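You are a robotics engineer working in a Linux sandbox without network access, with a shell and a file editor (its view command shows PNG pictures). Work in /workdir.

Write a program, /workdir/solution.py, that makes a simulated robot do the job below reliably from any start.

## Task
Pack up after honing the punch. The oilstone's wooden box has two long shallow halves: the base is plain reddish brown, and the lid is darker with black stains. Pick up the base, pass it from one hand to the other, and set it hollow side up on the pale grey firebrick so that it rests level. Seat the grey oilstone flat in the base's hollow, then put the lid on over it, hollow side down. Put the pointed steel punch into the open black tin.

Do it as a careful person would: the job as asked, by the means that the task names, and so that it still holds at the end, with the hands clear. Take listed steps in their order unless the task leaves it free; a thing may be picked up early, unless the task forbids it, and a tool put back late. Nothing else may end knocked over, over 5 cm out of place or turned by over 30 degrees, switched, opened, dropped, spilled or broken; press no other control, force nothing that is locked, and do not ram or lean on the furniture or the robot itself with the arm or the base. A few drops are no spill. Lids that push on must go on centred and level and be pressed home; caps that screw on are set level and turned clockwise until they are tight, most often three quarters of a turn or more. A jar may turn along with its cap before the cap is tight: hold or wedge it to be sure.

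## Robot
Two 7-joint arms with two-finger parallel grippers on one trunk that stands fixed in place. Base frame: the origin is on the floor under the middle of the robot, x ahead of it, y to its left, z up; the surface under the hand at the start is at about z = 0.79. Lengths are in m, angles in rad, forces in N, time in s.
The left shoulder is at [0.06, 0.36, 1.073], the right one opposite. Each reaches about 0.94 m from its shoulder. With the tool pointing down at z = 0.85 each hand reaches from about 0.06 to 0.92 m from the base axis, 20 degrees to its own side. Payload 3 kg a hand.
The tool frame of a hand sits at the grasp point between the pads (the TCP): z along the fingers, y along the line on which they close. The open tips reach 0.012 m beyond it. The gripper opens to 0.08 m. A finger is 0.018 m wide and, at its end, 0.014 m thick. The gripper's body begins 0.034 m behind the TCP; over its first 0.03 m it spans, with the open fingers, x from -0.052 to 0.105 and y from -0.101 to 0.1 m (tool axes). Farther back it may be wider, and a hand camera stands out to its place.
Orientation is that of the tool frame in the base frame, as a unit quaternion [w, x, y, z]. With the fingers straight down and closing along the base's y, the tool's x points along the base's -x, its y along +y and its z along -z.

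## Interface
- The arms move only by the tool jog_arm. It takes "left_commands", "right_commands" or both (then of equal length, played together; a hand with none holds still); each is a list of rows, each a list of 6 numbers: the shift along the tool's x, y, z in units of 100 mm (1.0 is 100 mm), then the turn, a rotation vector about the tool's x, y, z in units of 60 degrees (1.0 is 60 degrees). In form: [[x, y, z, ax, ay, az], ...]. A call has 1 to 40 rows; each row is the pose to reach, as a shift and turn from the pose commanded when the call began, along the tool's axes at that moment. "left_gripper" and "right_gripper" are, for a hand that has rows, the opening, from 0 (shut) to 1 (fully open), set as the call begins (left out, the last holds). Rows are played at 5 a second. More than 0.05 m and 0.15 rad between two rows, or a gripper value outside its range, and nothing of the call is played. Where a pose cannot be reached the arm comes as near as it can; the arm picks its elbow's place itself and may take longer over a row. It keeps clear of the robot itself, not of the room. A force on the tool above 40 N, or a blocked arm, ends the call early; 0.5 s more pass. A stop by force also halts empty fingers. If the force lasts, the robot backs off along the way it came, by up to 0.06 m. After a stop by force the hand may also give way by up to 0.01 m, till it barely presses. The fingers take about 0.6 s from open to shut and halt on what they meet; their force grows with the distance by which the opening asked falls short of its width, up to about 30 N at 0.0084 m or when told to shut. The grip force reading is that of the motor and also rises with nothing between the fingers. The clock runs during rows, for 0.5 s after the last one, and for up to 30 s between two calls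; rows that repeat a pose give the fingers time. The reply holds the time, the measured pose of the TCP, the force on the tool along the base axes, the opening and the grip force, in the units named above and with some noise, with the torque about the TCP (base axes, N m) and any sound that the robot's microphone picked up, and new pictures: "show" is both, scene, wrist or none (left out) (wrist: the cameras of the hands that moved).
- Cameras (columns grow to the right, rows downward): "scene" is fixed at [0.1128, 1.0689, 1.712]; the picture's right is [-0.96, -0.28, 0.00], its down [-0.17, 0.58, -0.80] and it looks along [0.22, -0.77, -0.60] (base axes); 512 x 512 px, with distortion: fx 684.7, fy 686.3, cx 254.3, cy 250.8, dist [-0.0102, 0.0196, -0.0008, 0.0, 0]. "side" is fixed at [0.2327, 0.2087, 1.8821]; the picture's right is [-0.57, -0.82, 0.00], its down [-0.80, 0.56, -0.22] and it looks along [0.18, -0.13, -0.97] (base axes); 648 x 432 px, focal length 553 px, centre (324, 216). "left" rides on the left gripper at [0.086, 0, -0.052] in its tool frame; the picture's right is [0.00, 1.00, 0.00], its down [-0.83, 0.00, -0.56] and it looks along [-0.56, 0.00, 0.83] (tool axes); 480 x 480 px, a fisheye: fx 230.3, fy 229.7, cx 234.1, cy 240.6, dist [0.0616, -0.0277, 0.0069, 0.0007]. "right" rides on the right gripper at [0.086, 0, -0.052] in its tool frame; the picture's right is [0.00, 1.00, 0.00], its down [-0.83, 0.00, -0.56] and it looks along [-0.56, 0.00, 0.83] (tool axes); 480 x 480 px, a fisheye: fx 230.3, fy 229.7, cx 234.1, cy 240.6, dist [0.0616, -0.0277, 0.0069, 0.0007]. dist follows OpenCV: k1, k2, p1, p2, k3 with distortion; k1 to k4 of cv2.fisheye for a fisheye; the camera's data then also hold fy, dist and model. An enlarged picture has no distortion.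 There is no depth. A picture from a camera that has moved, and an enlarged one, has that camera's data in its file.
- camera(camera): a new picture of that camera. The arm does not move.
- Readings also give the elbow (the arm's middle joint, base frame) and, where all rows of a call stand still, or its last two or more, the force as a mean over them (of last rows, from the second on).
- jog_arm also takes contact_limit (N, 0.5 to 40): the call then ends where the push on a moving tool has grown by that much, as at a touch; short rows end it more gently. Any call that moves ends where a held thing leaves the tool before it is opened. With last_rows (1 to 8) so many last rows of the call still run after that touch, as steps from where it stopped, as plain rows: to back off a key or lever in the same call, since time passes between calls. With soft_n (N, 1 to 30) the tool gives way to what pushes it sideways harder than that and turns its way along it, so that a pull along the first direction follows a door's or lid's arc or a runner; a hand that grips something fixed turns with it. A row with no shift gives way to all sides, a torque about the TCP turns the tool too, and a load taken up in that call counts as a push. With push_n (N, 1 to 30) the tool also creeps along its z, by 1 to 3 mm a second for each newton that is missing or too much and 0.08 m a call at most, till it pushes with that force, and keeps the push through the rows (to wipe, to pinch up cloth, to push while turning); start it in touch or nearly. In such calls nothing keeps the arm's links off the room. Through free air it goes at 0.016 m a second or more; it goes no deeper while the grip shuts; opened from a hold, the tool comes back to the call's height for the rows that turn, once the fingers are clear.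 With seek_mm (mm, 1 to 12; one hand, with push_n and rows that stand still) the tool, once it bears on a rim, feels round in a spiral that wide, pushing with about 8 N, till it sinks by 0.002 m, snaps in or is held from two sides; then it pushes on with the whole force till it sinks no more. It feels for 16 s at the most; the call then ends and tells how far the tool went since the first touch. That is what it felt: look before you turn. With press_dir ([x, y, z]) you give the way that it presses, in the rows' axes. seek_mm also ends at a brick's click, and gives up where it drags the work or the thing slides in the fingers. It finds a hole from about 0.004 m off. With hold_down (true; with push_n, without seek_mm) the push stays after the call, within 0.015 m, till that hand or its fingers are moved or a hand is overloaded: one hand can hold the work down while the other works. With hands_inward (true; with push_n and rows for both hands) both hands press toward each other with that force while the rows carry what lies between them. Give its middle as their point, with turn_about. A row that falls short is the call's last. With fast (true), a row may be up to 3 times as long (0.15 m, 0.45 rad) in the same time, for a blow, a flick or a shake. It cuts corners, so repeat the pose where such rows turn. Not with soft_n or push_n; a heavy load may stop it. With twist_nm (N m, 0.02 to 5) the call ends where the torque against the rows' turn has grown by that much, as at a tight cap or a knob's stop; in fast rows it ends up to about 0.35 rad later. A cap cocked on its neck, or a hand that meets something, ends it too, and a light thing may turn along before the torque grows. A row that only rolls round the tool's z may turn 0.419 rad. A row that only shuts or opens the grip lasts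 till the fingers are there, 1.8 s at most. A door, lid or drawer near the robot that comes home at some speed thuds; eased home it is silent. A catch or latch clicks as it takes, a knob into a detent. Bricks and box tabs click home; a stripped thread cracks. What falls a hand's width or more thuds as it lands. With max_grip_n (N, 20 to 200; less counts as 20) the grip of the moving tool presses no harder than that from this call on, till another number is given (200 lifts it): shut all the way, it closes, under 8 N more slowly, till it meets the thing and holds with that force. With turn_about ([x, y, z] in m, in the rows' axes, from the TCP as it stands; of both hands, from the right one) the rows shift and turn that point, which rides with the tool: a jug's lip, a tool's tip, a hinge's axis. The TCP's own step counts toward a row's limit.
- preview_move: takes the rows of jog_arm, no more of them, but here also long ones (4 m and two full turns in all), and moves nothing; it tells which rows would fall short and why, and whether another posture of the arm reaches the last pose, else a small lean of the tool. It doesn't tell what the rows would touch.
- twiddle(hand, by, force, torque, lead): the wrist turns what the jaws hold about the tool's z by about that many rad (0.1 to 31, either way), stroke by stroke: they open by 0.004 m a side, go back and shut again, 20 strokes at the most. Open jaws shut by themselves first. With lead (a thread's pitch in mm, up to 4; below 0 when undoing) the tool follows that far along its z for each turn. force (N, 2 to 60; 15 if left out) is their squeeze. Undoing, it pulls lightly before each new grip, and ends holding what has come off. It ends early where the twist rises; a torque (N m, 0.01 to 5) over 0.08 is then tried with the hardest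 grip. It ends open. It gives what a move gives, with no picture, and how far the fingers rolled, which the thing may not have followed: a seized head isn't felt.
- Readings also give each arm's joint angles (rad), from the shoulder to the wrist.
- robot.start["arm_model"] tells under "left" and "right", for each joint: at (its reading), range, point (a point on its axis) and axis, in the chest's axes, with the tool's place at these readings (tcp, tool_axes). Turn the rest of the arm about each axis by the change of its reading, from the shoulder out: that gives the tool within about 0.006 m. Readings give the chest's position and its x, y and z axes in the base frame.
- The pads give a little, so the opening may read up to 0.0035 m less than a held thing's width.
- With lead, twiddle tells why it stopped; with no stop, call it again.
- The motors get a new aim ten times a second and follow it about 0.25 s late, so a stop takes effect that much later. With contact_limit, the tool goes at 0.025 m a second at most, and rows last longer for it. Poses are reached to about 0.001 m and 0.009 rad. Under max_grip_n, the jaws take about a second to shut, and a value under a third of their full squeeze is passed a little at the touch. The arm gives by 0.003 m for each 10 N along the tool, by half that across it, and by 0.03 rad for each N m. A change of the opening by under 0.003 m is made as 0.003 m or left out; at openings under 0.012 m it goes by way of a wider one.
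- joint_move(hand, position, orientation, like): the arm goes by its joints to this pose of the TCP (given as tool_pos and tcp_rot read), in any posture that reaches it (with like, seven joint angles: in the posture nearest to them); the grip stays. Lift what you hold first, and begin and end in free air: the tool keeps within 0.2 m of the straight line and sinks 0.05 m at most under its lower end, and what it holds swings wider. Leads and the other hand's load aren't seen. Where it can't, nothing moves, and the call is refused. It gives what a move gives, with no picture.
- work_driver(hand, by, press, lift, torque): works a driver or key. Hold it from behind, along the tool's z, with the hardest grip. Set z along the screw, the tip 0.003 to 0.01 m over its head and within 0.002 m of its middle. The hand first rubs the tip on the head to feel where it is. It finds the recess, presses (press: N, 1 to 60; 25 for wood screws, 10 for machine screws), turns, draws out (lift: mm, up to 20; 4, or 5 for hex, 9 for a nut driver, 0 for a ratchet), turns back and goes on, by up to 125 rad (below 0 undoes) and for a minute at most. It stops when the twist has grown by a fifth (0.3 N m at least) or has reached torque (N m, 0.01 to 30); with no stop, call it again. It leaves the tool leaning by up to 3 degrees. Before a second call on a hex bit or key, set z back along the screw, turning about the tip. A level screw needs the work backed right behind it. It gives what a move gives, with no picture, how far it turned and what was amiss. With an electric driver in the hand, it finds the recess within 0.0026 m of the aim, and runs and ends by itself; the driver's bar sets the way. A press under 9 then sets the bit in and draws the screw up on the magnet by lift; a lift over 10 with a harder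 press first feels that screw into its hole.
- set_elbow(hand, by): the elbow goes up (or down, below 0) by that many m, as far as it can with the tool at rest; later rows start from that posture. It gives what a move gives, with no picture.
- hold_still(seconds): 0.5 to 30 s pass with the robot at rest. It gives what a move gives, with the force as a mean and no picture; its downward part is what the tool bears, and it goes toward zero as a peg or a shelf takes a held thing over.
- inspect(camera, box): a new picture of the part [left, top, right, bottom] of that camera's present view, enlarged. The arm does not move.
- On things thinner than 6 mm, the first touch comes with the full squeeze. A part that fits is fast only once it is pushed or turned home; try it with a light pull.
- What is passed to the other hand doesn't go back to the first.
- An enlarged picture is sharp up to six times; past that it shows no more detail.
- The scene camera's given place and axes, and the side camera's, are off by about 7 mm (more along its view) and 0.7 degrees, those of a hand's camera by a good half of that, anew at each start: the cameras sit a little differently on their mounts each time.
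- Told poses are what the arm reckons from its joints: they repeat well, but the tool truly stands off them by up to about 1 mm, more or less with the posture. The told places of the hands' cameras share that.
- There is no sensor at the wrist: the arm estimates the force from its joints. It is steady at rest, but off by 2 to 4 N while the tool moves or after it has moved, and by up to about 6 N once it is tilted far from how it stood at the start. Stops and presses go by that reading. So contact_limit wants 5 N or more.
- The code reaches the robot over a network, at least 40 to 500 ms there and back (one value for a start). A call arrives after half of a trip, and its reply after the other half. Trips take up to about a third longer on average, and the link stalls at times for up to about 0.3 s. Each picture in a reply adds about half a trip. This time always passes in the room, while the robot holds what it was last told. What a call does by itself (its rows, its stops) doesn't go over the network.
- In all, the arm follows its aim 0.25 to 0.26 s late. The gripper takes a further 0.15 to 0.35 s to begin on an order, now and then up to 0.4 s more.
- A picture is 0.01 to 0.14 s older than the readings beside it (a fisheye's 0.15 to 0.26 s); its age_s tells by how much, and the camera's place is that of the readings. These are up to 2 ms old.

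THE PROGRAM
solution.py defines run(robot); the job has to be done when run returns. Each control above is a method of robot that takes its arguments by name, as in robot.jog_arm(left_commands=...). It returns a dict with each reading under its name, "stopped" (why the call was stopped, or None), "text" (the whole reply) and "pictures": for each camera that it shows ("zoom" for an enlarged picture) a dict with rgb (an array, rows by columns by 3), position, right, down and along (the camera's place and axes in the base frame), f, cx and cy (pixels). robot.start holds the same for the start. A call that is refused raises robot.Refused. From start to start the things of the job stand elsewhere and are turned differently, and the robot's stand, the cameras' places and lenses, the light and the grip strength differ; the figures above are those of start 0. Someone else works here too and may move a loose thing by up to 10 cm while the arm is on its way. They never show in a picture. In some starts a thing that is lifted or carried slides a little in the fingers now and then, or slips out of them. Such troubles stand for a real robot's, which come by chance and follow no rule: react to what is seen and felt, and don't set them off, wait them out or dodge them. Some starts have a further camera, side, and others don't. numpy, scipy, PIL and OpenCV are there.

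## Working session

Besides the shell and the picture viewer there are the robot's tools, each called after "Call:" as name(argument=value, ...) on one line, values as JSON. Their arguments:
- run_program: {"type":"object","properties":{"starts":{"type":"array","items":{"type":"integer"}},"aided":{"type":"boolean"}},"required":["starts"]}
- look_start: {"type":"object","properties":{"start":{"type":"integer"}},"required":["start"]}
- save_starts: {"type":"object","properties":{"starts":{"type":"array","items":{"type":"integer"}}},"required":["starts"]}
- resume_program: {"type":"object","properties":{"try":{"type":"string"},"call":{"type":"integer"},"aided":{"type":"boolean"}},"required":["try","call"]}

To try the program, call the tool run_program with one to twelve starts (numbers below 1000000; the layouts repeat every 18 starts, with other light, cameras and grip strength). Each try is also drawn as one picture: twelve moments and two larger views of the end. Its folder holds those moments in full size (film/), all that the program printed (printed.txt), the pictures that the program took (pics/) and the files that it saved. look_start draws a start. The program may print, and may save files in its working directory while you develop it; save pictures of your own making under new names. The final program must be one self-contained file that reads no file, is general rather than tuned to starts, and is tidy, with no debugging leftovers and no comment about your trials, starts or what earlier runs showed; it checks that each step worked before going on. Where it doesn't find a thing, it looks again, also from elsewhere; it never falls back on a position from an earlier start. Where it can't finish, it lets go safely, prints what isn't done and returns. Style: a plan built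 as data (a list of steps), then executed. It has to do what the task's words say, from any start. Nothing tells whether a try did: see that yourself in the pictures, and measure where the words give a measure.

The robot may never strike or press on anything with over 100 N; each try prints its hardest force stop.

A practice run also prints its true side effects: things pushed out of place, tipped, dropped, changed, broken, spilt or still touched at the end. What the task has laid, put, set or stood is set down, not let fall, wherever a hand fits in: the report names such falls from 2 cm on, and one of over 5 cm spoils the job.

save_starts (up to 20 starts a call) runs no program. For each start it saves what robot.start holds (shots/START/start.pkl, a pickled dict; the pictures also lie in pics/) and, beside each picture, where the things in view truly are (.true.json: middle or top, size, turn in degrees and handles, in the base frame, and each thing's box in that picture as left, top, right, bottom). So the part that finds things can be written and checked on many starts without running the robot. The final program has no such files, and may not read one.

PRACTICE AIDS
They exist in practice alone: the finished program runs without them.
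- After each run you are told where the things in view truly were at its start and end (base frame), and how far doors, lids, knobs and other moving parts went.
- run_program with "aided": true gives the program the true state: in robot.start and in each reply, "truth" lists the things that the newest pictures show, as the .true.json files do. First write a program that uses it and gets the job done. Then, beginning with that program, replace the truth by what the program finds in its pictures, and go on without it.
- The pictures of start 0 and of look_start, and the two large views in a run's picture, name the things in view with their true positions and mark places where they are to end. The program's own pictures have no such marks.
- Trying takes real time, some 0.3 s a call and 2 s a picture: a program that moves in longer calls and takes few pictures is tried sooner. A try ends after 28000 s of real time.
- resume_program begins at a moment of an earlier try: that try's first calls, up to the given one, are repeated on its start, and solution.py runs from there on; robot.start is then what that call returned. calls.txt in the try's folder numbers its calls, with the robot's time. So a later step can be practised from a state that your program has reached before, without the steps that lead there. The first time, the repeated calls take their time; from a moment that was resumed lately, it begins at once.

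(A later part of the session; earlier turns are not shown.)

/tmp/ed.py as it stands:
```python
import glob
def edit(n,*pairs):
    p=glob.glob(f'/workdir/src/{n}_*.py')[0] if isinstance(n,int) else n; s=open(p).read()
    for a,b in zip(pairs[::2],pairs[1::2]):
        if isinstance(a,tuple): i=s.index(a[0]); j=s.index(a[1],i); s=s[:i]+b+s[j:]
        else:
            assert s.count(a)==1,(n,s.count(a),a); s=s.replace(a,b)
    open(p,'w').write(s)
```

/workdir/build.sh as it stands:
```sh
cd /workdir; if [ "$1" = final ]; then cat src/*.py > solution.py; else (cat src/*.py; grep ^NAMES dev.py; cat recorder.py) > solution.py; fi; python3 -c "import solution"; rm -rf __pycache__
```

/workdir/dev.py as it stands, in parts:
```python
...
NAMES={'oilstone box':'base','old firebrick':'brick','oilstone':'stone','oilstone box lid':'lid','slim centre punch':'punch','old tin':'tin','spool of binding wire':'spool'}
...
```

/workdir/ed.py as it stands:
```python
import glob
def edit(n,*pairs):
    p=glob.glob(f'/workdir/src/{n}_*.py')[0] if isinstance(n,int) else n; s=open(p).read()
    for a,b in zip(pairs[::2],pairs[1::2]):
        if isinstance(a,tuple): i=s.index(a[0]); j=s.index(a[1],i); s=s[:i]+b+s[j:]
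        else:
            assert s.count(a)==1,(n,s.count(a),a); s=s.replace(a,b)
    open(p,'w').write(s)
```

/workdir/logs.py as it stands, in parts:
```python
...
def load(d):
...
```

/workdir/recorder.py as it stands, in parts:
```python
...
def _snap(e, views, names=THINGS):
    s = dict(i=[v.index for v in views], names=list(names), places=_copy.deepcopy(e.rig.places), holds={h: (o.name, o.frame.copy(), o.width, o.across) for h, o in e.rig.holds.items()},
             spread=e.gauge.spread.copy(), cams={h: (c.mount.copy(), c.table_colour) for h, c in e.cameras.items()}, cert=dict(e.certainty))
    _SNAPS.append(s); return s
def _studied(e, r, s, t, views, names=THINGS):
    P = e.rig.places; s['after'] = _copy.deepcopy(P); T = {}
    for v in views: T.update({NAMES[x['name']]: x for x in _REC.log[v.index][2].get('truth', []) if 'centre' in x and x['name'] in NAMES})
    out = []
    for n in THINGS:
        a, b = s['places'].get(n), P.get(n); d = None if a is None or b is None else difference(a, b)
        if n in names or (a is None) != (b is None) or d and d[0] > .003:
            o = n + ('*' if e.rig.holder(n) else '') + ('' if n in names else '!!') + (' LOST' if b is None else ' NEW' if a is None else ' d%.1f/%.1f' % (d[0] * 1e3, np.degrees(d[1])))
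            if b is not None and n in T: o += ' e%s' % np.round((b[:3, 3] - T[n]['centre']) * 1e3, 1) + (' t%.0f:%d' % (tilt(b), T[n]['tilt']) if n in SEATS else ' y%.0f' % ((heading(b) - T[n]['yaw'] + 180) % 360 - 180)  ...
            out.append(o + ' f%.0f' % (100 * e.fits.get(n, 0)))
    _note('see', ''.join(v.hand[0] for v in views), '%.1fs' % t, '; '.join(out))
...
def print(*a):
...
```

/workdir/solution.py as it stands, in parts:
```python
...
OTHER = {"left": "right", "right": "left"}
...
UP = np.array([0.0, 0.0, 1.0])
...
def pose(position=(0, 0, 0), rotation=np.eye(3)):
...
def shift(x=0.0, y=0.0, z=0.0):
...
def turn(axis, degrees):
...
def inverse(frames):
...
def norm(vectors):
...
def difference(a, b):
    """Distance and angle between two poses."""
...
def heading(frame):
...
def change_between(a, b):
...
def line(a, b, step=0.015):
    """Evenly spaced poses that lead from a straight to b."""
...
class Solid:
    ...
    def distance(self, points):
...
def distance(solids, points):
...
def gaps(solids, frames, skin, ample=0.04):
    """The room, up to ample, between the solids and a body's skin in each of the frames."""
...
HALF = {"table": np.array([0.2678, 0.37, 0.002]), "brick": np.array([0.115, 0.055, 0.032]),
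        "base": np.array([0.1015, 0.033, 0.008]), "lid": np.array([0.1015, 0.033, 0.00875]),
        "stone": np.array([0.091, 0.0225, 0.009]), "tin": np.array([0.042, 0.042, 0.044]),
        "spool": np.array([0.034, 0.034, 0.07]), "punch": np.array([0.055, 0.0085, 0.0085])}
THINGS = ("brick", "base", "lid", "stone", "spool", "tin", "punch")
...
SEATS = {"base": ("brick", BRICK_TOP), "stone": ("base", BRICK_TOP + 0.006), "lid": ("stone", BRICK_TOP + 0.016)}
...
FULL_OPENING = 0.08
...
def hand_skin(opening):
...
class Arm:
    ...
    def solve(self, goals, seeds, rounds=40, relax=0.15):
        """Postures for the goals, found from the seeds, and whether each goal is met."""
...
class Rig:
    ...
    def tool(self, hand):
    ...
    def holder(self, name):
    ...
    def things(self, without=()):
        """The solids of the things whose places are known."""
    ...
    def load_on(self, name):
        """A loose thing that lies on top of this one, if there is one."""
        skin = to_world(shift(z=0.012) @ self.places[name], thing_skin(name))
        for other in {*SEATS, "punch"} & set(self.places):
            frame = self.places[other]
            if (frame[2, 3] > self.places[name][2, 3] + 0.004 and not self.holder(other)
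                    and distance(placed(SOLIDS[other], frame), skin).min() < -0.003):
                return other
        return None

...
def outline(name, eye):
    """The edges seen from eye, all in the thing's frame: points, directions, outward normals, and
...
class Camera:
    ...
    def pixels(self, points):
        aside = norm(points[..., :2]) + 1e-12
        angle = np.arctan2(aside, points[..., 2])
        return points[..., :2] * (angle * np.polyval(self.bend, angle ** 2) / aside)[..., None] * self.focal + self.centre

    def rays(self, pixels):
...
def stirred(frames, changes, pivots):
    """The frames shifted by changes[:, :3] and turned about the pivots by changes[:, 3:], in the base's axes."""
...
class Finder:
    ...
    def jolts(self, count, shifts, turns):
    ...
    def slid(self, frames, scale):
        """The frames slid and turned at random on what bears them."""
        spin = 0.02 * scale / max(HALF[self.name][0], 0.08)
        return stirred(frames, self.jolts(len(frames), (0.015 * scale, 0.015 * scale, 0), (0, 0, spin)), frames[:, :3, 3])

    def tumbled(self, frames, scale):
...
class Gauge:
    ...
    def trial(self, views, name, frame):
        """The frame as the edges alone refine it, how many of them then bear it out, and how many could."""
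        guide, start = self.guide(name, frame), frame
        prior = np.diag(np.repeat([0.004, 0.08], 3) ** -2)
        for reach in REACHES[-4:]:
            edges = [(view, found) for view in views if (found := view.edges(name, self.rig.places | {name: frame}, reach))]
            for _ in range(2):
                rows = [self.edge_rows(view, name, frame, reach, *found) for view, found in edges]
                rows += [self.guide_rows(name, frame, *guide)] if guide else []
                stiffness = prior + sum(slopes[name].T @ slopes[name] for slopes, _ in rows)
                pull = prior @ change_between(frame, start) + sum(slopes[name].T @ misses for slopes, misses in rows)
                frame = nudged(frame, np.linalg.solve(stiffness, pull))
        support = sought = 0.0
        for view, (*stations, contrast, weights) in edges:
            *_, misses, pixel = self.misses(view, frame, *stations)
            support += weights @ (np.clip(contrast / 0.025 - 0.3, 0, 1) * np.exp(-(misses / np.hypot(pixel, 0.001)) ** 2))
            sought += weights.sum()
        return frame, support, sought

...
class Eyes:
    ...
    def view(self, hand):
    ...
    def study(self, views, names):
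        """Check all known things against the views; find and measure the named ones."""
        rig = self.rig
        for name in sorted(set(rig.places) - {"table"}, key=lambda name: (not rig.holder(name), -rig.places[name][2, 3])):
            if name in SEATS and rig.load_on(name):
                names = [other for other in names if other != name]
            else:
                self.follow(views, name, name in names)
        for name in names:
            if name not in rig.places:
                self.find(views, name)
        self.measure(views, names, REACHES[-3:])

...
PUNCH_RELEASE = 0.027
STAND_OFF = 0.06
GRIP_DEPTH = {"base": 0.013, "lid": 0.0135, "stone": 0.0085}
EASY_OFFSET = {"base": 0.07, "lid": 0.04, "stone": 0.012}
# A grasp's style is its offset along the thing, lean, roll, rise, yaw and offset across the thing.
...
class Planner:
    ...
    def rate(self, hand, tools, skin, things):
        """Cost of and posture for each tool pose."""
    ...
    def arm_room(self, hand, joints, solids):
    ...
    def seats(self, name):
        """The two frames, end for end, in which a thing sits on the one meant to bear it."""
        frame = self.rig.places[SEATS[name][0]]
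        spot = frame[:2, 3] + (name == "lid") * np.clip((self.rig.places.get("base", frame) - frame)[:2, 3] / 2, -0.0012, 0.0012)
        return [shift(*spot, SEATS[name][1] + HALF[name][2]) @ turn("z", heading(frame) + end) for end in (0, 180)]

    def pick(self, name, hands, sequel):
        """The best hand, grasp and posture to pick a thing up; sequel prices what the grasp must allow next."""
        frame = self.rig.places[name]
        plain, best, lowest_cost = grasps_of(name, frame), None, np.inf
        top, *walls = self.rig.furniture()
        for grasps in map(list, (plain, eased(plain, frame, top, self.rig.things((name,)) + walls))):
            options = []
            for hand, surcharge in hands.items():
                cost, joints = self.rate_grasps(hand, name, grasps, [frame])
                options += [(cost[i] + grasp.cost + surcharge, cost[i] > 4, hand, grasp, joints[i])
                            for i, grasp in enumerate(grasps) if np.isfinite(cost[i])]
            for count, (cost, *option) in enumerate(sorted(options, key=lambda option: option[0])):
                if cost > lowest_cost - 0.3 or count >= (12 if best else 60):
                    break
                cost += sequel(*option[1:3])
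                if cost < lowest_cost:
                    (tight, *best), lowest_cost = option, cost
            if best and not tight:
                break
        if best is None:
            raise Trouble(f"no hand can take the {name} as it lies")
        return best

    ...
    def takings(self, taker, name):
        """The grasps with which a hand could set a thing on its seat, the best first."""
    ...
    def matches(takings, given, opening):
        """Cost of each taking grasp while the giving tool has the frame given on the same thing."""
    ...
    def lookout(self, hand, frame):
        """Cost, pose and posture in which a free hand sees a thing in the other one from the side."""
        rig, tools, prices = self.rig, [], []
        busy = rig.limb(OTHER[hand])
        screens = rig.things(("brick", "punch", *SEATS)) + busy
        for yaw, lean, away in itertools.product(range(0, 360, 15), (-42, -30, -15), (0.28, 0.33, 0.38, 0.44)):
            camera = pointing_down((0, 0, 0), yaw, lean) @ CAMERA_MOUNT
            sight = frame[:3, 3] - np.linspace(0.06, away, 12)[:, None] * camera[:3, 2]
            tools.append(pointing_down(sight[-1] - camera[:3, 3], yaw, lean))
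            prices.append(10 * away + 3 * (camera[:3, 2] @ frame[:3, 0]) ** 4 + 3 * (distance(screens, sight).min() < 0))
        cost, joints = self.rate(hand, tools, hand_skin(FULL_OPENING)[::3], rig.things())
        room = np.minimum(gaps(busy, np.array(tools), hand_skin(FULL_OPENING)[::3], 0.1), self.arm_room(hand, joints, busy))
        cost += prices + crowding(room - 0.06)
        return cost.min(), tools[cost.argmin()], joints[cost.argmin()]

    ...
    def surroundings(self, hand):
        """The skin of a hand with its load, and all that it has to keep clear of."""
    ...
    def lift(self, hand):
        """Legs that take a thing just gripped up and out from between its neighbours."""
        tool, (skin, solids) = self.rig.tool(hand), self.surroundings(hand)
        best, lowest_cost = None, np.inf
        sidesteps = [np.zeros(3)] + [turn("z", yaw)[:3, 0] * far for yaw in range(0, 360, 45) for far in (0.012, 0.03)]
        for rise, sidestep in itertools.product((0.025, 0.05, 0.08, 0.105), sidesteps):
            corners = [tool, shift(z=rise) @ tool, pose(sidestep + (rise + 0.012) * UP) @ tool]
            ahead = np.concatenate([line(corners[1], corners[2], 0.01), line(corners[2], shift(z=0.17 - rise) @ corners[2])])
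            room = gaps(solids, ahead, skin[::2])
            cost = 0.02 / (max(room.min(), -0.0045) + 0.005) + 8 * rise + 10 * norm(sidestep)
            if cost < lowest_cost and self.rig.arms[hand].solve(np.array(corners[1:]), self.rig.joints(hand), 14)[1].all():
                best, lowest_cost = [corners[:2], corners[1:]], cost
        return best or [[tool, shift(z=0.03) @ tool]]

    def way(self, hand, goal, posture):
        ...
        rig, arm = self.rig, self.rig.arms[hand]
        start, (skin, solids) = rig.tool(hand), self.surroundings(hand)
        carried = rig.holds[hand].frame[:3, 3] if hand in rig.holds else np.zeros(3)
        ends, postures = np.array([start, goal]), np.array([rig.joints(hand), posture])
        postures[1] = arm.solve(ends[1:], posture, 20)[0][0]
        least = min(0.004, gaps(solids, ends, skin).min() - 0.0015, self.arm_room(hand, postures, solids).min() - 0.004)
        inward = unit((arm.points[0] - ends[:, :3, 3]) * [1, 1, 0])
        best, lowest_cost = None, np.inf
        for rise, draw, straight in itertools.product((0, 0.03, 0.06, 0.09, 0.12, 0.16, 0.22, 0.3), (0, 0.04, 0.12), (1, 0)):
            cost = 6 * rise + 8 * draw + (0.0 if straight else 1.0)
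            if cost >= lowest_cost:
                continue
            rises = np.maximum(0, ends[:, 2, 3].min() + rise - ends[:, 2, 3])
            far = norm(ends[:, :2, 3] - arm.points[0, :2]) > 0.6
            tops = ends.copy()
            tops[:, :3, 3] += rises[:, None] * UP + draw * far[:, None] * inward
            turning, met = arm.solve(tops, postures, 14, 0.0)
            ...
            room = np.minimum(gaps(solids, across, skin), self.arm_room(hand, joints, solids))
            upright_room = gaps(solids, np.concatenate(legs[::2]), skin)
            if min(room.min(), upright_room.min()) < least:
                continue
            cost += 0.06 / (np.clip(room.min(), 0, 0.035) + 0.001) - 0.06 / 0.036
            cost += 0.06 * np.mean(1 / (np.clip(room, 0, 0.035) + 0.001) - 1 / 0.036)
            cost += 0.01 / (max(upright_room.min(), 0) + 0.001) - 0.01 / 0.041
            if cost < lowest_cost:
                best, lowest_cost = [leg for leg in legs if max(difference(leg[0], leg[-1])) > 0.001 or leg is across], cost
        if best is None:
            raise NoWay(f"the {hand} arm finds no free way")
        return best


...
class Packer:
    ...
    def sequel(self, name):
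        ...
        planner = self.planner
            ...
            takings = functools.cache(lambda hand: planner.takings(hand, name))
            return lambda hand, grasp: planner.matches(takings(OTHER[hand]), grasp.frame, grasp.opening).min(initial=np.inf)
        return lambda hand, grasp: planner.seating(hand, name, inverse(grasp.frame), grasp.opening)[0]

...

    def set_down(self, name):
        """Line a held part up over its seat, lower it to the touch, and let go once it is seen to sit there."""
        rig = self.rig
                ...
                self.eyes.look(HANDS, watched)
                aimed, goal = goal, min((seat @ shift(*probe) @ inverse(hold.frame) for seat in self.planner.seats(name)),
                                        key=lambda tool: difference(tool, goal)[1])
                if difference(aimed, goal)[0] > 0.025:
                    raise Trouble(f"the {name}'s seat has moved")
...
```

```bash
cd /workdir; python - <<'E'
from ed import edit
edit(40,'''        return points[..., :2] * (angle * np.polyval(self.bend, angle ** 2) / aside)[..., None] * self.focal + self.centre
''','''        scale = angle * np.polyval(self.bend, angle ** 2) / aside
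        return points[..., :2] * scale[..., None] * self.focal + self.centre
''')
edit(45,'''        return stirred(frames, self.jolts(len(frames), (0.015 * scale, 0.015 * scale, 0), (0, 0, spin)), frames[:, :3, 3])
''','''        changes = self.jolts(len(frames), (0.015 * scale, 0.015 * scale, 0), (0, 0, spin))
        return stirred(frames, changes, frames[:, :3, 3])
''','''            edges = [(view, found) for view in views if (found := view.edges(name, self.rig.places | {name: frame}, reach))]
''','''            places = self.rig.places | {name: frame}
            edges = [(view, found) for view in views if (found := view.edges(name, places, reach))]
''','''            support += weights @ (np.clip(contrast / 0.025 - 0.3, 0, 1) * np.exp(-(misses / np.hypot(pixel, 0.001)) ** 2))
''','''            nearness = np.exp(-(misses / np.hypot(pixel, 0.001)) ** 2)
            support += weights @ (np.clip(contrast / 0.025 - 0.3, 0, 1) * nearness)
''','''        for name in sorted(set(rig.places) - {"table"}, key=lambda name: (not rig.holder(name), -rig.places[name][2, 3])):
''','''        known = [name for name in THINGS if name in rig.places]
        for name in sorted(known, key=lambda name: (not rig.holder(name), -rig.places[name][2, 3])):
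''')
edit(50,'''        """The two frames, end for end, in which a thing sits on the one meant to bear it."""
        frame = self.rig.places[SEATS[name][0]]
        spot = frame[:2, 3] + (name == "lid") * np.clip((self.rig.places.get("base", frame) - frame)[:2, 3] / 2, -0.0012, 0.0012)
        return [shift(*spot, SEATS[name][1] + HALF[name][2]) @ turn("z", heading(frame) + end) for end in (0, 180)]
''','''        """The two frames, end for end, in which a part sits on its bearer; the lid also favours the base's outline."""
        bearer, height = SEATS[name]
        frame = self.rig.places[bearer]
        spot = frame[:2, 3]
        if name == "lid":
            spot = spot + np.clip((self.rig.places.get("base", frame)[:2, 3] - spot) / 2, -0.0012, 0.0012)
        return [shift(*spot, height + HALF[name][2]) @ turn("z", heading(frame) + end) for end in (0, 180)]
''','''            prices.append(10 * away + 3 * (camera[:3, 2] @ frame[:3, 0]) ** 4 + 3 * (distance(screens, sight).min() < 0))
        cost, joints = self.rate(hand, tools, hand_skin(FULL_OPENING)[::3], rig.things())
        room = np.minimum(gaps(busy, np.array(tools), hand_skin(FULL_OPENING)[::3], 0.1), self.arm_room(hand, joints, busy))
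''','''            screened = distance(screens, sight).min() < 0
            prices.append(10 * away + 3 * (camera[:3, 2] @ frame[:3, 0]) ** 4 + 3 * screened)
        skin = hand_skin(FULL_OPENING)[::3]
        cost, joints = self.rate(hand, tools, skin, rig.things())
        room = np.minimum(gaps(busy, np.array(tools), skin, 0.1), self.arm_room(hand, joints, busy))
''','''            corners = [tool, shift(z=rise) @ tool, pose(sidestep + (rise + 0.012) * UP) @ tool]
            ahead = np.concatenate([line(corners[1], corners[2], 0.01), line(corners[2], shift(z=0.17 - rise) @ corners[2])])
''','''            up, out = shift(z=rise) @ tool, pose(sidestep + (rise + 0.012) * UP) @ tool
            ahead = np.concatenate([line(up, out, 0.01), line(out, shift(z=0.17 - rise) @ out)])
''','''            if cost < lowest_cost and self.rig.arms[hand].solve(np.array(corners[1:]), self.rig.joints(hand), 14)[1].all():
                best, lowest_cost = [corners[:2], corners[1:]], cost
''','''            if cost < lowest_cost and arm.solve(np.array([up, out]), self.rig.joints(hand), 14)[1].all():
                best, lowest_cost = [[tool, up], [up, out]], cost
''','''        tool, (skin, solids) = self.rig.tool(hand), self.surroundings(hand)
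''','''        arm, tool, (skin, solids) = self.rig.arms[hand], self.rig.tool(hand), self.surroundings(hand)
''','''itertools.product((0, 0.03, 0.06, 0.09, 0.12, 0.16, 0.22, 0.3), (0, 0.04, 0.12), (1, 0))''','''itertools.product(WAY_HEIGHTS, (0, 0.04, 0.12), (1, 0))''',
'''STAND_OFF = 0.06
''','''STAND_OFF = 0.06
WAY_HEIGHTS = (0, 0.03, 0.06, 0.09, 0.12, 0.16, 0.22, 0.3)
''','''                best, lowest_cost = [leg for leg in legs if max(difference(leg[0], leg[-1])) > 0.001 or leg is across], cost
''','''                best = [leg for leg in legs if leg is across or max(difference(leg[0], leg[-1])) > 0.001]
                lowest_cost = cost
''')
edit(60,'''            return lambda hand, grasp: planner.matches(takings(OTHER[hand]), grasp.frame, grasp.opening).min(initial=np.inf)
''','''            return lambda hand, grasp: min(planner.matches(takings(OTHER[hand]), grasp.frame, grasp.opening),
                                           default=np.inf)
''','''                aimed, goal = goal, min((seat @ shift(*probe) @ inverse(hold.frame) for seat in self.planner.seats(name)),
                                        key=lambda tool: difference(tool, goal)[1])
''','''                aimed, goal = goal, self.nearer_seat(name) @ shift(*probe) @ inverse(hold.frame)
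''','''        frame = self.rig.places[name]
        off = min((change_between(seat, frame) for seat in self.planner.seats(name)), key=lambda change: norm(change[3:]))
''','''        off = change_between(self.nearer_seat(name), self.rig.places[name])
''','''    def set_down(self, name):
''','''    def nearer_seat(self, name):
        return min(self.planner.seats(name), key=lambda seat: difference(seat, self.rig.places[name])[1])

    def set_down(self, name):
''')
edit(30,'''        for other in {*SEATS, "punch"} & set(self.places):
''','''        for other in sorted({*SEATS, "punch"} & set(self.places)):
''')
import glob
fs=sorted(glob.glob('src/*.py'))
for f in fs:
    t=open(f).read().strip('\n')+('\n' if f==fs[-1] else '\n\n\n'); open(f,'w').write(t)
E
sh build.sh final; awk 'length>120{print FILENAME":"FNR": "$0}' src/*.py
python - <<'E'
import ast,re,collections
src=open('/workdir/solution.py').read(); t=ast.parse(src)
words=collections.Counter(re.findall(r'\w+',src))
for n in ast.walk(t):
    if isinstance(n,(ast.FunctionDef,ast.ClassDef)) and words[n.name]<2: print('unused def',n.name)
    if isinstance(n,ast.FunctionDef):
        st={x.id for x in ast.walk(n) if isinstance(x,ast.Name) and isinstance(x.ctx,ast.Store)}|{a.arg for a in n.args.args}
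        ld={x.id for x in ast.walk(n) if isinstance(x,ast.Name) and isinstance(x.ctx,ast.Load)}
        if st-ld-{'_','self'}: print('unused var',n.name,st-ld)
for n in t.body:
    if isinstance(n,ast.Assign) and isinstance(n.targets[0],ast.Name) and words[n.targets[0].id]<2: print('unused',n.targets[0].id)
E
sh build.sh
```

```text
unused def run
unused def __missing__
```

Call:
run_program(starts=[108,109,110,113,114,116,118,121,122,124,129,141], aided=true)

```text
start 108: the program crashed; ended at 330 s after 140 calls; force stops 0; side effects: none; picture: runs/012_start108/film.png
truly, at the start (base frame, m): oilstone box middle [0.391, 0.23, 0.801], turned 1.0 degrees; old firebrick middle [0.371, 0.067, 0.822], turned -102.0 degrees; oilstone middle [0.543, 0.023, 0.799], turned -109.0 degrees; oilstone box top [0.391, 0.23, 0.802], turned 1.0 degrees; oilstone box lid middle [0.447, -0.198, 0.799], turned 5.0 degrees; slim centre punch middle [0.562, 0.357, 0.799], turned 11.0 degrees; old tin middle [0.667, 0.141, 0.834], turned 139.0 degrees; spool of binding wire middle [0.393, 0.29, 0.861], turned -90.0 degrees
truly, at the end (base frame, m): oilstone box middle [0.371, 0.067, 0.862], turned -101.0 degrees; old firebrick middle [0.371, 0.067, 0.822], turned -102.0 degrees; oilstone middle [0.371, 0.066, 0.87], turned -101.0 degrees; oilstone box top [0.371, 0.067, 0.86], turned -101.0 degrees; oilstone box lid middle [0.371, 0.066, 0.879], turned 78.0 degrees; slim centre punch middle [0.665, 0.137, 0.838], turned -119.0 degrees; old tin middle [0.666, 0.138, 0.834], turned 139.0 degrees; spool of binding wire middle [0.393, 0.29, 0.861], turned -90.0 degrees
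All steps are done.
Traceback (most recent call last):
  File "solution.py", line 1924, in run
    _pickle.dump(rec.log, open('log.pkl', 'wb')); _pickle.dump(_SNAPS, open('snaps.pkl', 'wb'))
                                                  ~~~~~~~~~~~~^^^^^^^^^^^^^^^^^^^^^^^^^^^^^^^^^
_pickle.PicklingError: Can't pickle <class '<run_path>.Places'>: import of module '<run_path>' failed

start 109: the program crashed; ended at 313 s after 140 calls; force stops 0; side effects: none; picture: runs/012_start109/film.png
truly, at the start (base frame, m): oilstone box middle [0.508, 0.258, 0.801], turned 54.0 degrees; old firebrick middle [0.574, -0.009, 0.822], turned 14.0 degrees; oilstone middle [0.806, -0.019, 0.799], turned -81.0 degrees; oilstone box top [0.508, 0.258, 0.802], turned 54.0 degrees; oilstone box lid middle [0.486, -0.175, 0.799], turned -157.0 degrees; slim centre punch middle [0.742, 0.207, 0.799], turned -96.0 degrees; old tin middle [0.599, 0.215, 0.834], turned -158.0 degrees; spool of binding wire middle [0.493, 0.34, 0.861], turned -90.0 degrees
truly, at the end (base frame, m): oilstone box middle [0.573, -0.01, 0.862], turned -166.0 degrees; old firebrick middle [0.574, -0.009, 0.822], turned 14.0 degrees; oilstone middle [0.573, -0.01, 0.87], turned 14.0 degrees; oilstone box top [0.573, -0.01, 0.86], turned -166.0 degrees; oilstone box lid middle [0.574, -0.01, 0.879], turned 14.0 degrees; slim centre punch middle [0.597, 0.216, 0.835], turned -26.0 degrees; old tin middle [0.596, 0.216, 0.834], turned -157.0 degrees; spool of binding wire middle [0.493, 0.34, 0.861], turned -90.0 degrees
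All steps are done.
Traceback (most recent call last):
  File "solution.py", line 1924, in run
    _pickle.dump(rec.log, open('log.pkl', 'wb')); _pickle.dump(_SNAPS, open('snaps.pkl', 'wb'))
                                                  ~~~~~~~~~~~~^^^^^^^^^^^^^^^^^^^^^^^^^^^^^^^^^
_pickle.PicklingError: Can't pickle <class '<run_path>.Places'>: import of module '<run_path>' failed

start 110: the program crashed; ended at 362 s after 152 calls; force stops 0; side effects: none; picture: runs/012_start110/film.png
truly, at the start (base frame, m): oilstone box middle [0.429, 0.144, 0.823], turned 8.0 degrees; old firebrick middle [0.452, 0.011, 0.822], turned 57.0 degrees; oilstone middle [0.652, -0.054, 0.799], turned -99.0 degrees; oilstone box top [0.429, 0.146, 0.823], turned 8.0 degrees; oilstone box lid middle [0.723, -0.357, 0.799], turned -9.0 degrees; slim centre punch middle [0.582, 0.228, 0.799], turned -98.0 degrees; old tin middle [0.705, 0.238, 0.834], turned 171.0 degrees; spool of binding wire middle [0.443, 0.19, 0.861], turned -90.0 degrees
truly, at the end (base frame, m): oilstone box middle [0.452, 0.01, 0.862], turned 58.0 degrees; old firebrick middle [0.452, 0.011, 0.822], turned 57.0 degrees; oilstone middle [0.455, 0.009, 0.87], turned -122.0 degrees; oilstone box top [0.452, 0.01, 0.86], turned 58.0 degrees; oilstone box lid middle [0.457, 0.008, 0.879], turned -123.0 degrees; slim centre punch middle [0.706, 0.232, 0.838], turned -119.0 degrees; old tin middle [0.704, 0.236, 0.834], turned 171.0 degrees; spool of binding wire middle [0.443, 0.19, 0.861], turned -90.0 degrees
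All steps are done.
Traceback (most recent call last):
  File "solution.py", line 1924, in run
    _pickle.dump(rec.log, open('log.pkl', 'wb')); _pickle.dump(_SNAPS, open('snaps.pkl', 'wb'))
                                                  ~~~~~~~~~~~~^^^^^^^^^^^^^^^^^^^^^^^^^^^^^^^^^
_pickle.PicklingError: Can't pickle <class '<run_path>.Places'>: import of module '<run_path>' failed

start 113: the program crashed; ended at 374 s after 140 calls; force stops 0; side effects: none; picture: runs/012_start113/film.png
truly, at the start (base frame, m): oilstone box middle [0.491, 0.23, 0.801], turned 1.0 degrees; old firebrick middle [0.573, 0.119, 0.822], turned 15.0 degrees; oilstone middle [0.723, -0.048, 0.799], turned 175.0 degrees; oilstone box top [0.491, 0.23, 0.802], turned 1.0 degrees; oilstone box lid middle [0.696, -0.216, 0.799], turned -73.0 degrees; slim centre punch middle [0.842, 0.036, 0.799], turned -165.0 degrees; old tin middle [0.843, 0.302, 0.834], turned -88.0 degrees; spool of binding wire middle [0.493, 0.29, 0.861], turned -90.0 degrees
truly, at the end (base frame, m): oilstone box middle [0.573, 0.119, 0.862], turned 16.0 degrees; old firebrick middle [0.573, 0.119, 0.822], turned 15.0 degrees; oilstone middle [0.573, 0.119, 0.87], turned -164.0 degrees; oilstone box top [0.573, 0.119, 0.86], turned 16.0 degrees; oilstone box lid middle [0.573, 0.119, 0.879], turned -164.0 degrees; slim centre punch middle [0.85, 0.309, 0.843], turned 40.0 degrees; old tin middle [0.842, 0.302, 0.834], turned -88.0 degrees; spool of binding wire middle [0.493, 0.29, 0.861], turned -90.0 degrees
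All steps are done.
Traceback (most recent call last):
  File "solution.py", line 1924, in run
    _pickle.dump(rec.log, open('log.pkl', 'wb')); _pickle.dump(_SNAPS, open('snaps.pkl', 'wb'))
                                                  ~~~~~~~~~~~~^^^^^^^^^^^^^^^^^^^^^^^^^^^^^^^^^
_pickle.PicklingError: Can't pickle <class '<run_path>.Places'>: import of module '<run_path>' failed

start 114: the program crashed; ended at 366 s after 145 calls; force stops 0; side effects: none; picture: runs/012_start114/film.png
truly, at the start (base frame, m): oilstone box middle [0.491, 0.28, 0.801], turned 1.0 degrees; old firebrick middle [0.502, 0.003, 0.822], turned -77.0 degrees; oilstone middle [0.706, 0.036, 0.799], turned 25.0 degrees; oilstone box top [0.491, 0.28, 0.802], turned 1.0 degrees; oilstone box lid middle [0.693, -0.209, 0.799], turned 63.0 degrees; slim centre punch middle [0.689, 0.339, 0.799], turned 150.0 degrees; old tin middle [0.73, 0.176, 0.834], turned -17.0 degrees; spool of binding wire middle [0.493, 0.34, 0.861], turned -90.0 degrees
truly, at the end (base frame, m): oilstone box middle [0.502, 0.002, 0.862], turned -77.0 degrees; old firebrick middle [0.502, 0.003, 0.822], turned -77.0 degrees; oilstone middle [0.502, 0.002, 0.87], turned 103.0 degrees; oilstone box top [0.502, 0.002, 0.86], turned -77.0 degrees; oilstone box lid middle [0.502, 0.002, 0.879], turned 103.0 degrees; slim centre punch middle [0.726, 0.174, 0.838], turned -144.0 degrees; old tin middle [0.728, 0.174, 0.834], turned -17.0 degrees; spool of binding wire middle [0.493, 0.34, 0.861], turned -90.0 degrees
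All steps are done.
Traceback (most recent call last):
  File "solution.py", line 1924, in run
    _pickle.dump(rec.log, open('log.pkl', 'wb')); _pickle.dump(_SNAPS, open('snaps.pkl', 'wb'))
                                                  ~~~~~~~~~~~~^^^^^^^^^^^^^^^^^^^^^^^^^^^^^^^^^
_pickle.PicklingError: Can't pickle <class '<run_path>.Places'>: import of module '<run_path>' failed

start 116: the program crashed; ended at 368 s after 155 calls; force stops 0; side effects: none; picture: runs/012_start116/film.png
truly, at the start (base frame, m): oilstone box middle [0.541, 0.18, 0.801], turned 1.0 degrees; old firebrick middle [0.481, -0.05, 0.822], turned 89.0 degrees; oilstone middle [0.864, -0.206, 0.799], turned 155.0 degrees; oilstone box top [0.541, 0.18, 0.802], turned 1.0 degrees; oilstone box lid middle [0.57, -0.306, 0.799], turned 178.0 degrees; slim centre punch middle [0.746, 0.067, 0.799], turned -54.0 degrees; old tin middle [0.808, 0.206, 0.834], turned 79.0 degrees; spool of binding wire middle [0.543, 0.24, 0.861], turned -90.0 degrees
truly, at the end (base frame, m): oilstone box middle [0.481, -0.05, 0.862], turned -91.0 degrees; old firebrick middle [0.481, -0.05, 0.822], turned 89.0 degrees; oilstone middle [0.482, -0.051, 0.87], turned -92.0 degrees; oilstone box top [0.481, -0.05, 0.86], turned -91.0 degrees; oilstone box lid middle [0.482, -0.051, 0.879], turned -92.0 degrees; slim centre punch middle [0.805, 0.185, 0.846], turned 83.0 degrees; old tin middle [0.808, 0.204, 0.834], turned 79.0 degrees; spool of binding wire middle [0.543, 0.24, 0.861], turned -90.0 degrees
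All steps are done.
Traceback (most recent call last):
  File "solution.py", line 1924, in run
    _pickle.dump(rec.log, open('log.pkl', 'wb')); _pickle.dump(_SNAPS, open('snaps.pkl', 'wb'))
                                                  ~~~~~~~~~~~~^^^^^^^^^^^^^^^^^^^^^^^^^^^^^^^^^
_pickle.PicklingError: Can't pickle <class '<run_path>.Places'>: import of module '<run_path>' failed

start 118: the program crashed; ended at 314 s after 135 calls; force stops 0; side effects: none; picture: runs/012_start118/film.png
truly, at the start (base frame, m): oilstone box middle [0.391, 0.13, 0.801], turned 1.0 degrees; old firebrick middle [0.362, -0.255, 0.822], turned 54.0 degrees; oilstone middle [0.525, -0.064, 0.799], turned -10.0 degrees; oilstone box top [0.391, 0.13, 0.802], turned 1.0 degrees; oilstone box lid middle [0.642, -0.36, 0.799], turned 53.0 degrees; slim centre punch middle [0.704, 0.22, 0.799], turned -53.0 degrees; old tin middle [0.717, 0.087, 0.834], turned 42.0 degrees; spool of binding wire middle [0.393, 0.19, 0.861], turned -90.0 degrees
truly, at the end (base frame, m): oilstone box middle [0.361, -0.254, 0.862], turned -126.0 degrees; old firebrick middle [0.362, -0.255, 0.822], turned 54.0 degrees; oilstone middle [0.361, -0.255, 0.87], turned 54.0 degrees; oilstone box top [0.361, -0.254, 0.86], turned -126.0 degrees; oilstone box lid middle [0.361, -0.255, 0.879], turned 54.0 degrees; slim centre punch middle [0.67, 0.112, 0.835], turned 61.0 degrees; old tin middle [0.668, 0.111, 0.834], turned 42.0 degrees; spool of binding wire middle [0.393, 0.19, 0.861], turned -90.0 degrees
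All steps are done.
Traceback (most recent call last):
  File "solution.py", line 1924, in run
    _pickle.dump(rec.log, open('log.pkl', 'wb')); _pickle.dump(_SNAPS, open('snaps.pkl', 'wb'))
                                                  ~~~~~~~~~~~~^^^^^^^^^^^^^^^^^^^^^^^^^^^^^^^^^
_pickle.PicklingError: Can't pickle <class '<run_path>.Places'>: import of module '<run_path>' failed

start 121: the program crashed; ended at 969 s after 484 calls; force stops 0; side effects: tin old tipped; tin old was pushed out of place; tin old was dropped, not set down; picture: runs/012_start121/film.png
truly, at the start (base frame, m): oilstone box middle [0.432, 0.053, 0.823], turned 44.0 degrees; old firebrick middle [0.509, -0.082, 0.822], turned -86.0 degrees; oilstone middle [0.764, 0.036, 0.799], turned -130.0 degrees; oilstone box top [0.43, 0.054, 0.823], turned 44.0 degrees; oilstone box lid middle [0.809, -0.132, 0.799], turned -1.0 degrees; slim centre punch middle [0.755, 0.222, 0.799], turned 119.0 degrees; old tin middle [0.524, 0.228, 0.834], turned -159.0 degrees; spool of binding wire middle [0.391, 0.094, 0.861], turned -45.0 degrees
truly, at the end (base frame, m): oilstone box middle [0.509, -0.084, 0.862], turned -86.0 degrees; old firebrick middle [0.509, -0.082, 0.822], turned -85.0 degrees; oilstone middle [0.51, -0.083, 0.87], turned -87.0 degrees; oilstone box top [0.509, -0.084, 0.86], turned -86.0 degrees; oilstone box lid middle [0.51, -0.084, 0.879], turned 91.0 degrees; slim centre punch middle [0.379, 0.026, 0.799], turned -63.0 degrees; old tin middle [0.408, -0.054, 0.831], turned 3.0 degrees; spool of binding wire middle [0.391, 0.094, 0.861], turned -45.0 degrees
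Not done: pick up the punch; put the punch into the tin.
Traceback (most recent call last):
  File "solution.py", line 1924, in run
    _pickle.dump(rec.log, open('log.pkl', 'wb')); _pickle.dump(_SNAPS, open('snaps.pkl', 'wb'))
                                                  ~~~~~~~~~~~~^^^^^^^^^^^^^^^^^^^^^^^^^^^^^^^^^
_pickle.PicklingError: Can't pickle <class '<run_path>.Places'>: import of module '<run_path>' failed

start 122: the program crashed; ended at 361 s after 143 calls; force stops 0; side effects: none; picture: runs/012_start122/film.png
truly, at the start (base frame, m): oilstone box middle [0.491, 0.33, 0.801], turned 1.0 degrees; old firebrick middle [0.484, 0.084, 0.822], turned -178.0 degrees; oilstone middle [0.781, -0.17, 0.799], turned -85.0 degrees; oilstone box top [0.491, 0.33, 0.802], turned 1.0 degrees; oilstone box lid middle [0.62, -0.142, 0.799], turned 145.0 degrees; slim centre punch middle [0.651, 0.231, 0.799], turned -31.0 degrees; old tin middle [0.807, 0.435, 0.834], turned -138.0 degrees; spool of binding wire middle [0.492, 0.39, 0.861], turned -90.0 degrees
truly, at the end (base frame, m): oilstone box middle [0.483, 0.084, 0.862], turned 2.0 degrees; old firebrick middle [0.484, 0.084, 0.822], turned -178.0 degrees; oilstone middle [0.483, 0.084, 0.87], turned -178.0 degrees; oilstone box top [0.483, 0.084, 0.86], turned 2.0 degrees; oilstone box lid middle [0.483, 0.085, 0.879], turned 2.0 degrees; slim centre punch middle [0.812, 0.437, 0.838], turned -21.0 degrees; old tin middle [0.809, 0.435, 0.834], turned -138.0 degrees; spool of binding wire middle [0.492, 0.39, 0.861], turned -90.0 degrees
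All steps are done.
Traceback (most recent call last):
  File "solution.py", line 1924, in run
    _pickle.dump(rec.log, open('log.pkl', 'wb')); _pickle.dump(_SNAPS, open('snaps.pkl', 'wb'))
                                                  ~~~~~~~~~~~~^^^^^^^^^^^^^^^^^^^^^^^^^^^^^^^^^
_pickle.PicklingError: Can't pickle <class '<run_path>.Places'>: import of module '<run_path>' failed

start 124: the program crashed; ended at 382 s after 136 calls; force stops 0; side effects: none; picture: runs/012_start124/film.png
truly, at the start (base frame, m): oilstone box middle [0.491, 0.13, 0.801], turned 1.0 degrees; old firebrick middle [0.506, -0.071, 0.822], turned 130.0 degrees; oilstone middle [0.825, -0.321, 0.799], turned 44.0 degrees; oilstone box top [0.491, 0.13, 0.802], turned 1.0 degrees; oilstone box lid middle [0.508, -0.313, 0.799], turned -99.0 degrees; slim centre punch middle [0.729, 0.188, 0.799], turned 129.0 degrees; old tin middle [0.739, -0.023, 0.834], turned -88.0 degrees; spool of binding wire middle [0.492, 0.19, 0.861], turned -90.0 degrees
truly, at the end (base frame, m): oilstone box middle [0.506, -0.071, 0.862], turned -50.0 degrees; old firebrick middle [0.506, -0.071, 0.822], turned 130.0 degrees; oilstone middle [0.507, -0.071, 0.87], turned 130.0 degrees; oilstone box top [0.506, -0.071, 0.86], turned -50.0 degrees; oilstone box lid middle [0.507, -0.071, 0.879], turned 131.0 degrees; slim centre punch middle [0.739, -0.028, 0.838], turned -100.0 degrees; old tin middle [0.739, -0.026, 0.834], turned -87.0 degrees; spool of binding wire middle [0.492, 0.19, 0.861], turned -90.0 degrees
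All steps are done.
Traceback (most recent call last):
  File "solution.py", line 1924, in run
    _pickle.dump(rec.log, open('log.pkl', 'wb')); _pickle.dump(_SNAPS, open('snaps.pkl', 'wb'))
                                                  ~~~~~~~~~~~~^^^^^^^^^^^^^^^^^^^^^^^^^^^^^^^^^
_pickle.PicklingError: Can't pickle <class '<run_path>.Places'>: import of module '<run_path>' failed

start 129: the program crashed; ended at 424 s after 161 calls; force stops 0; side effects: none; picture: runs/012_start129/film.png
truly, at the start (base frame, m): oilstone box middle [0.441, 0.18, 0.801], turned 1.0 degrees; old firebrick middle [0.356, -0.013, 0.822], turned 90.0 degrees; oilstone middle [0.789, -0.204, 0.799], turned -110.0 degrees; oilstone box top [0.441, 0.18, 0.802], turned 1.0 degrees; oilstone box lid middle [0.587, -0.229, 0.799], turned -98.0 degrees; slim centre punch middle [0.694, 0.157, 0.799], turned 171.0 degrees; old tin middle [0.538, 0.049, 0.834], turned -153.0 degrees; spool of binding wire middle [0.442, 0.24, 0.861], turned -90.0 degrees
truly, at the end (base frame, m): oilstone box middle [0.355, -0.013, 0.862], turned 90.0 degrees; old firebrick middle [0.356, -0.013, 0.822], turned 90.0 degrees; oilstone middle [0.356, -0.011, 0.87], turned 91.0 degrees; oilstone box top [0.355, -0.013, 0.86], turned 90.0 degrees; oilstone box lid middle [0.355, -0.011, 0.879], turned -89.0 degrees; slim centre punch middle [0.541, 0.048, 0.835], turned -26.0 degrees; old tin middle [0.539, 0.048, 0.834], turned -154.0 degrees; spool of binding wire middle [0.438, 0.249, 0.861], turned -93.0 degrees
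All steps are done.
Traceback (most recent call last):
  File "solution.py", line 1924, in run
    _pickle.dump(rec.log, open('log.pkl', 'wb')); _pickle.dump(_SNAPS, open('snaps.pkl', 'wb'))
                                                  ~~~~~~~~~~~~^^^^^^^^^^^^^^^^^^^^^^^^^^^^^^^^^
_pickle.PicklingError: Can't pickle <class '<run_path>.Places'>: import of module '<run_path>' failed

start 141: the program crashed; ended at 425 s after 211 calls; force stops 0; side effects: none; picture: runs/012_start141/film.png
truly, at the start (base frame, m): oilstone box middle [0.536, 0.169, 0.801], turned 30.0 degrees; old firebrick middle [0.607, 0.027, 0.822], turned -131.0 degrees; oilstone middle [0.843, -0.145, 0.799], turned 127.0 degrees; oilstone box top [0.536, 0.169, 0.802], turned 30.0 degrees; oilstone box lid middle [0.501, -0.29, 0.799], turned -8.0 degrees; slim centre punch middle [0.868, 0.275, 0.799], turned 179.0 degrees; old tin middle [0.867, 0.016, 0.834], turned -172.0 degrees; spool of binding wire middle [0.543, 0.24, 0.861], turned -90.0 degrees
truly, at the end (base frame, m): oilstone box middle [0.601, 0.031, 0.862], turned -131.0 degrees; old firebrick middle [0.607, 0.027, 0.822], turned -131.0 degrees; oilstone middle [0.601, 0.031, 0.87], turned 49.0 degrees; oilstone box top [0.601, 0.031, 0.86], turned -131.0 degrees; oilstone box lid middle [0.601, 0.032, 0.879], turned 48.0 degrees; slim centre punch middle [0.867, 0.016, 0.838], turned -59.0 degrees; old tin middle [0.866, 0.018, 0.834], turned -172.0 degrees; spool of binding wire middle [0.543, 0.24, 0.861], turned -90.0 degrees
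All steps are done.
Traceback (most recent call last):
  File "solution.py", line 1924, in run
    _pickle.dump(rec.log, open('log.pkl', 'wb')); _pickle.dump(_SNAPS, open('snaps.pkl', 'wb'))
                                                  ~~~~~~~~~~~~^^^^^^^^^^^^^^^^^^^^^^^^^^^^^^^^^
_pickle.PicklingError: Can't pickle <class '<run_path>.Places'>: import of module '<run_path>' failed
```

```bash
cd /workdir; sed -i "s/_copy.deepcopy(e.rig.places)/_copy.deepcopy(dict(e.rig.places))/; s/s\['after'\] = _copy.deepcopy(P)/s['after'] = _copy.deepcopy(dict(P))/" recorder.py; cat > trace.py <<'E'
import pickle,sys,numpy as np
from dev import NAMES
run,a,b=sys.argv[1],int(sys.argv[2]),int(sys.argv[3]); names=sys.argv[4:]
L=pickle.load(open(f'/workdir/runs/{run}/log.pkl','rb')); last={}
for i in range(a,min(b,len(L))):
    n,kw,r=L[i]; tr={NAMES[x['name']]:(x['centre'],x.get('tilt'),x.get('yaw')) for x in r.get('truth',[]) if x['name'] in NAMES and 'centre' in x}
    ch={k:v for k,v in tr.items() if k in names and last.get(k)!=v}; last.update(tr)
    h='left' if 'left_commands' in kw else 'right'
    if n=='jog_arm': print(i,h[0],len(kw[h+'_commands']),kw.get('contact_limit',''),r[h+'_tool_pos'],r[h+'_opening'],(r['stopped'] or '')[11:50],ch or '')
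    elif ch: print(i,ch)
E
python trace.py 012_start121 0 484 tin | grep tin | head -8
```

```text
0 {'tin': ([0.524, 0.228, 0.834], 0, -159.0)}
179 l 5  [0.517, 0.2313, 0.8667] 0.0218  {'tin': ([0.524, 0.229, 0.834], 0, -159.0)}
180 l 5  [0.517, 0.2308, 0.9368] 0.0218  {'tin': ([0.524, 0.228, 0.904], 0, -159.0)}
181 l 31  [0.5665, 0.1917, 0.9607] 0.0218  {'tin': ([0.541, 0.214, 0.954], 65, 24.0)}
183 l 8  [0.4757, 0.0224, 1.1179] 0.0223  {'tin': ([0.452, 0.023, 1.098], 37, 47.0)}
185 {'tin': ([0.404, -0.055, 0.832], 90, 3.0)}
186 l 20  [0.4881, 0.2206, 1.0587] 0.08  {'tin': ([0.408, -0.054, 0.831], 91, 3.0)}
```

```bash
cd /workdir; python trace.py 012_start121 152 182 tin punch; python - <<'E'
import pickle,cv2,numpy as np
L=pickle.load(open('/workdir/runs/012_start121/log.pkl','rb'))
ims=[]
for i in range(166,183):
    n,kw,r=L[i]
    if n=='camera':
        im=cv2.imdecode(np.frombuffer(r['pictures'][kw['camera']]['rgb'],np.uint8),1)[:,:,::-1].copy(); cv2.putText(im,str(i),(5,25),0,.8,(0,255,0),2); ims.append(im)
ims=ims[-3:]
cv2.imwrite('/workdir/v/a.png',np.hstack(ims))
print(L[178][2]['left_tcp_rot'])
E
```

```text
152 {'punch': ([0.755, 0.222, 0.799], 0, 119.0), 'tin': ([0.524, 0.228, 0.834], 0, -159.0)}
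153 r 3 14 [0.5078, -0.0838, 0.8998] 0.0655  
154 r 3 14 [0.5078, -0.084, 0.8998] 0.0655  
155 r 9 7 [0.5069, -0.0831, 0.8858] 0.0655 row 9 (right hand): the force on the to 
157 r 5  [0.5069, -0.0831, 0.8858] 0.0796  
158 r 5  [0.5076, -0.0832, 0.9464] 0.0796  
161 r 12  [0.359, -0.4191, 1.1193] 0.0796  
162 l 25  [0.7676, 0.2056, 0.8566] 0.037  
164 l 4 14 [0.7658, 0.2025, 0.8279] 0.037  
165 l 3 14 [0.7662, 0.2016, 0.8282] 0.037  
167 l 10 9 [0.7652, 0.2025, 0.807] 0.037  
169 l 5  [0.7652, 0.2024, 0.8072] 0.0176  
170 l 7  [0.7655, 0.2025, 0.8437] 0.0176  {'punch': ([0.756, 0.222, 0.835], 0, 119.0)}
173 l 36  [0.5173, 0.2311, 0.9839] 0.0176  {'punch': ([0.518, 0.231, 0.961], 65, -20.0)}
174 r 16  [0.3691, 0.1438, 1.0472] 0.0796  
177 l 36 9 [0.517, 0.231, 0.8848] 0.0176  {'punch': ([0.518, 0.231, 0.862], 65, -20.0)}
178 l 11 5 [0.517, 0.2314, 0.8668] 0.0176 row 9 (left hand): the force on the too {'punch': ([0.518, 0.232, 0.844], 65, -20.0)}
179 l 5  [0.517, 0.2313, 0.8667] 0.0218  {'punch': ([0.526, 0.23, 0.835], 49, -18.0), 'tin': ([0.524, 0.229, 0.834], 0, -159.0)}
180 l 5  [0.517, 0.2308, 0.9368] 0.0218  {'punch': ([0.526, 0.229, 0.905], 49, -18.0), 'tin': ([0.524, 0.228, 0.904], 0, -159.0)}
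181 l 31  [0.5665, 0.1917, 0.9607] 0.0218  {'punch': ([0.542, 0.214, 0.956], 16, 143.0), 'tin': ([0.541, 0.214, 0.954], 65, 24.0)}
[-0.058, 0.925, -0.163, -0.337]
```

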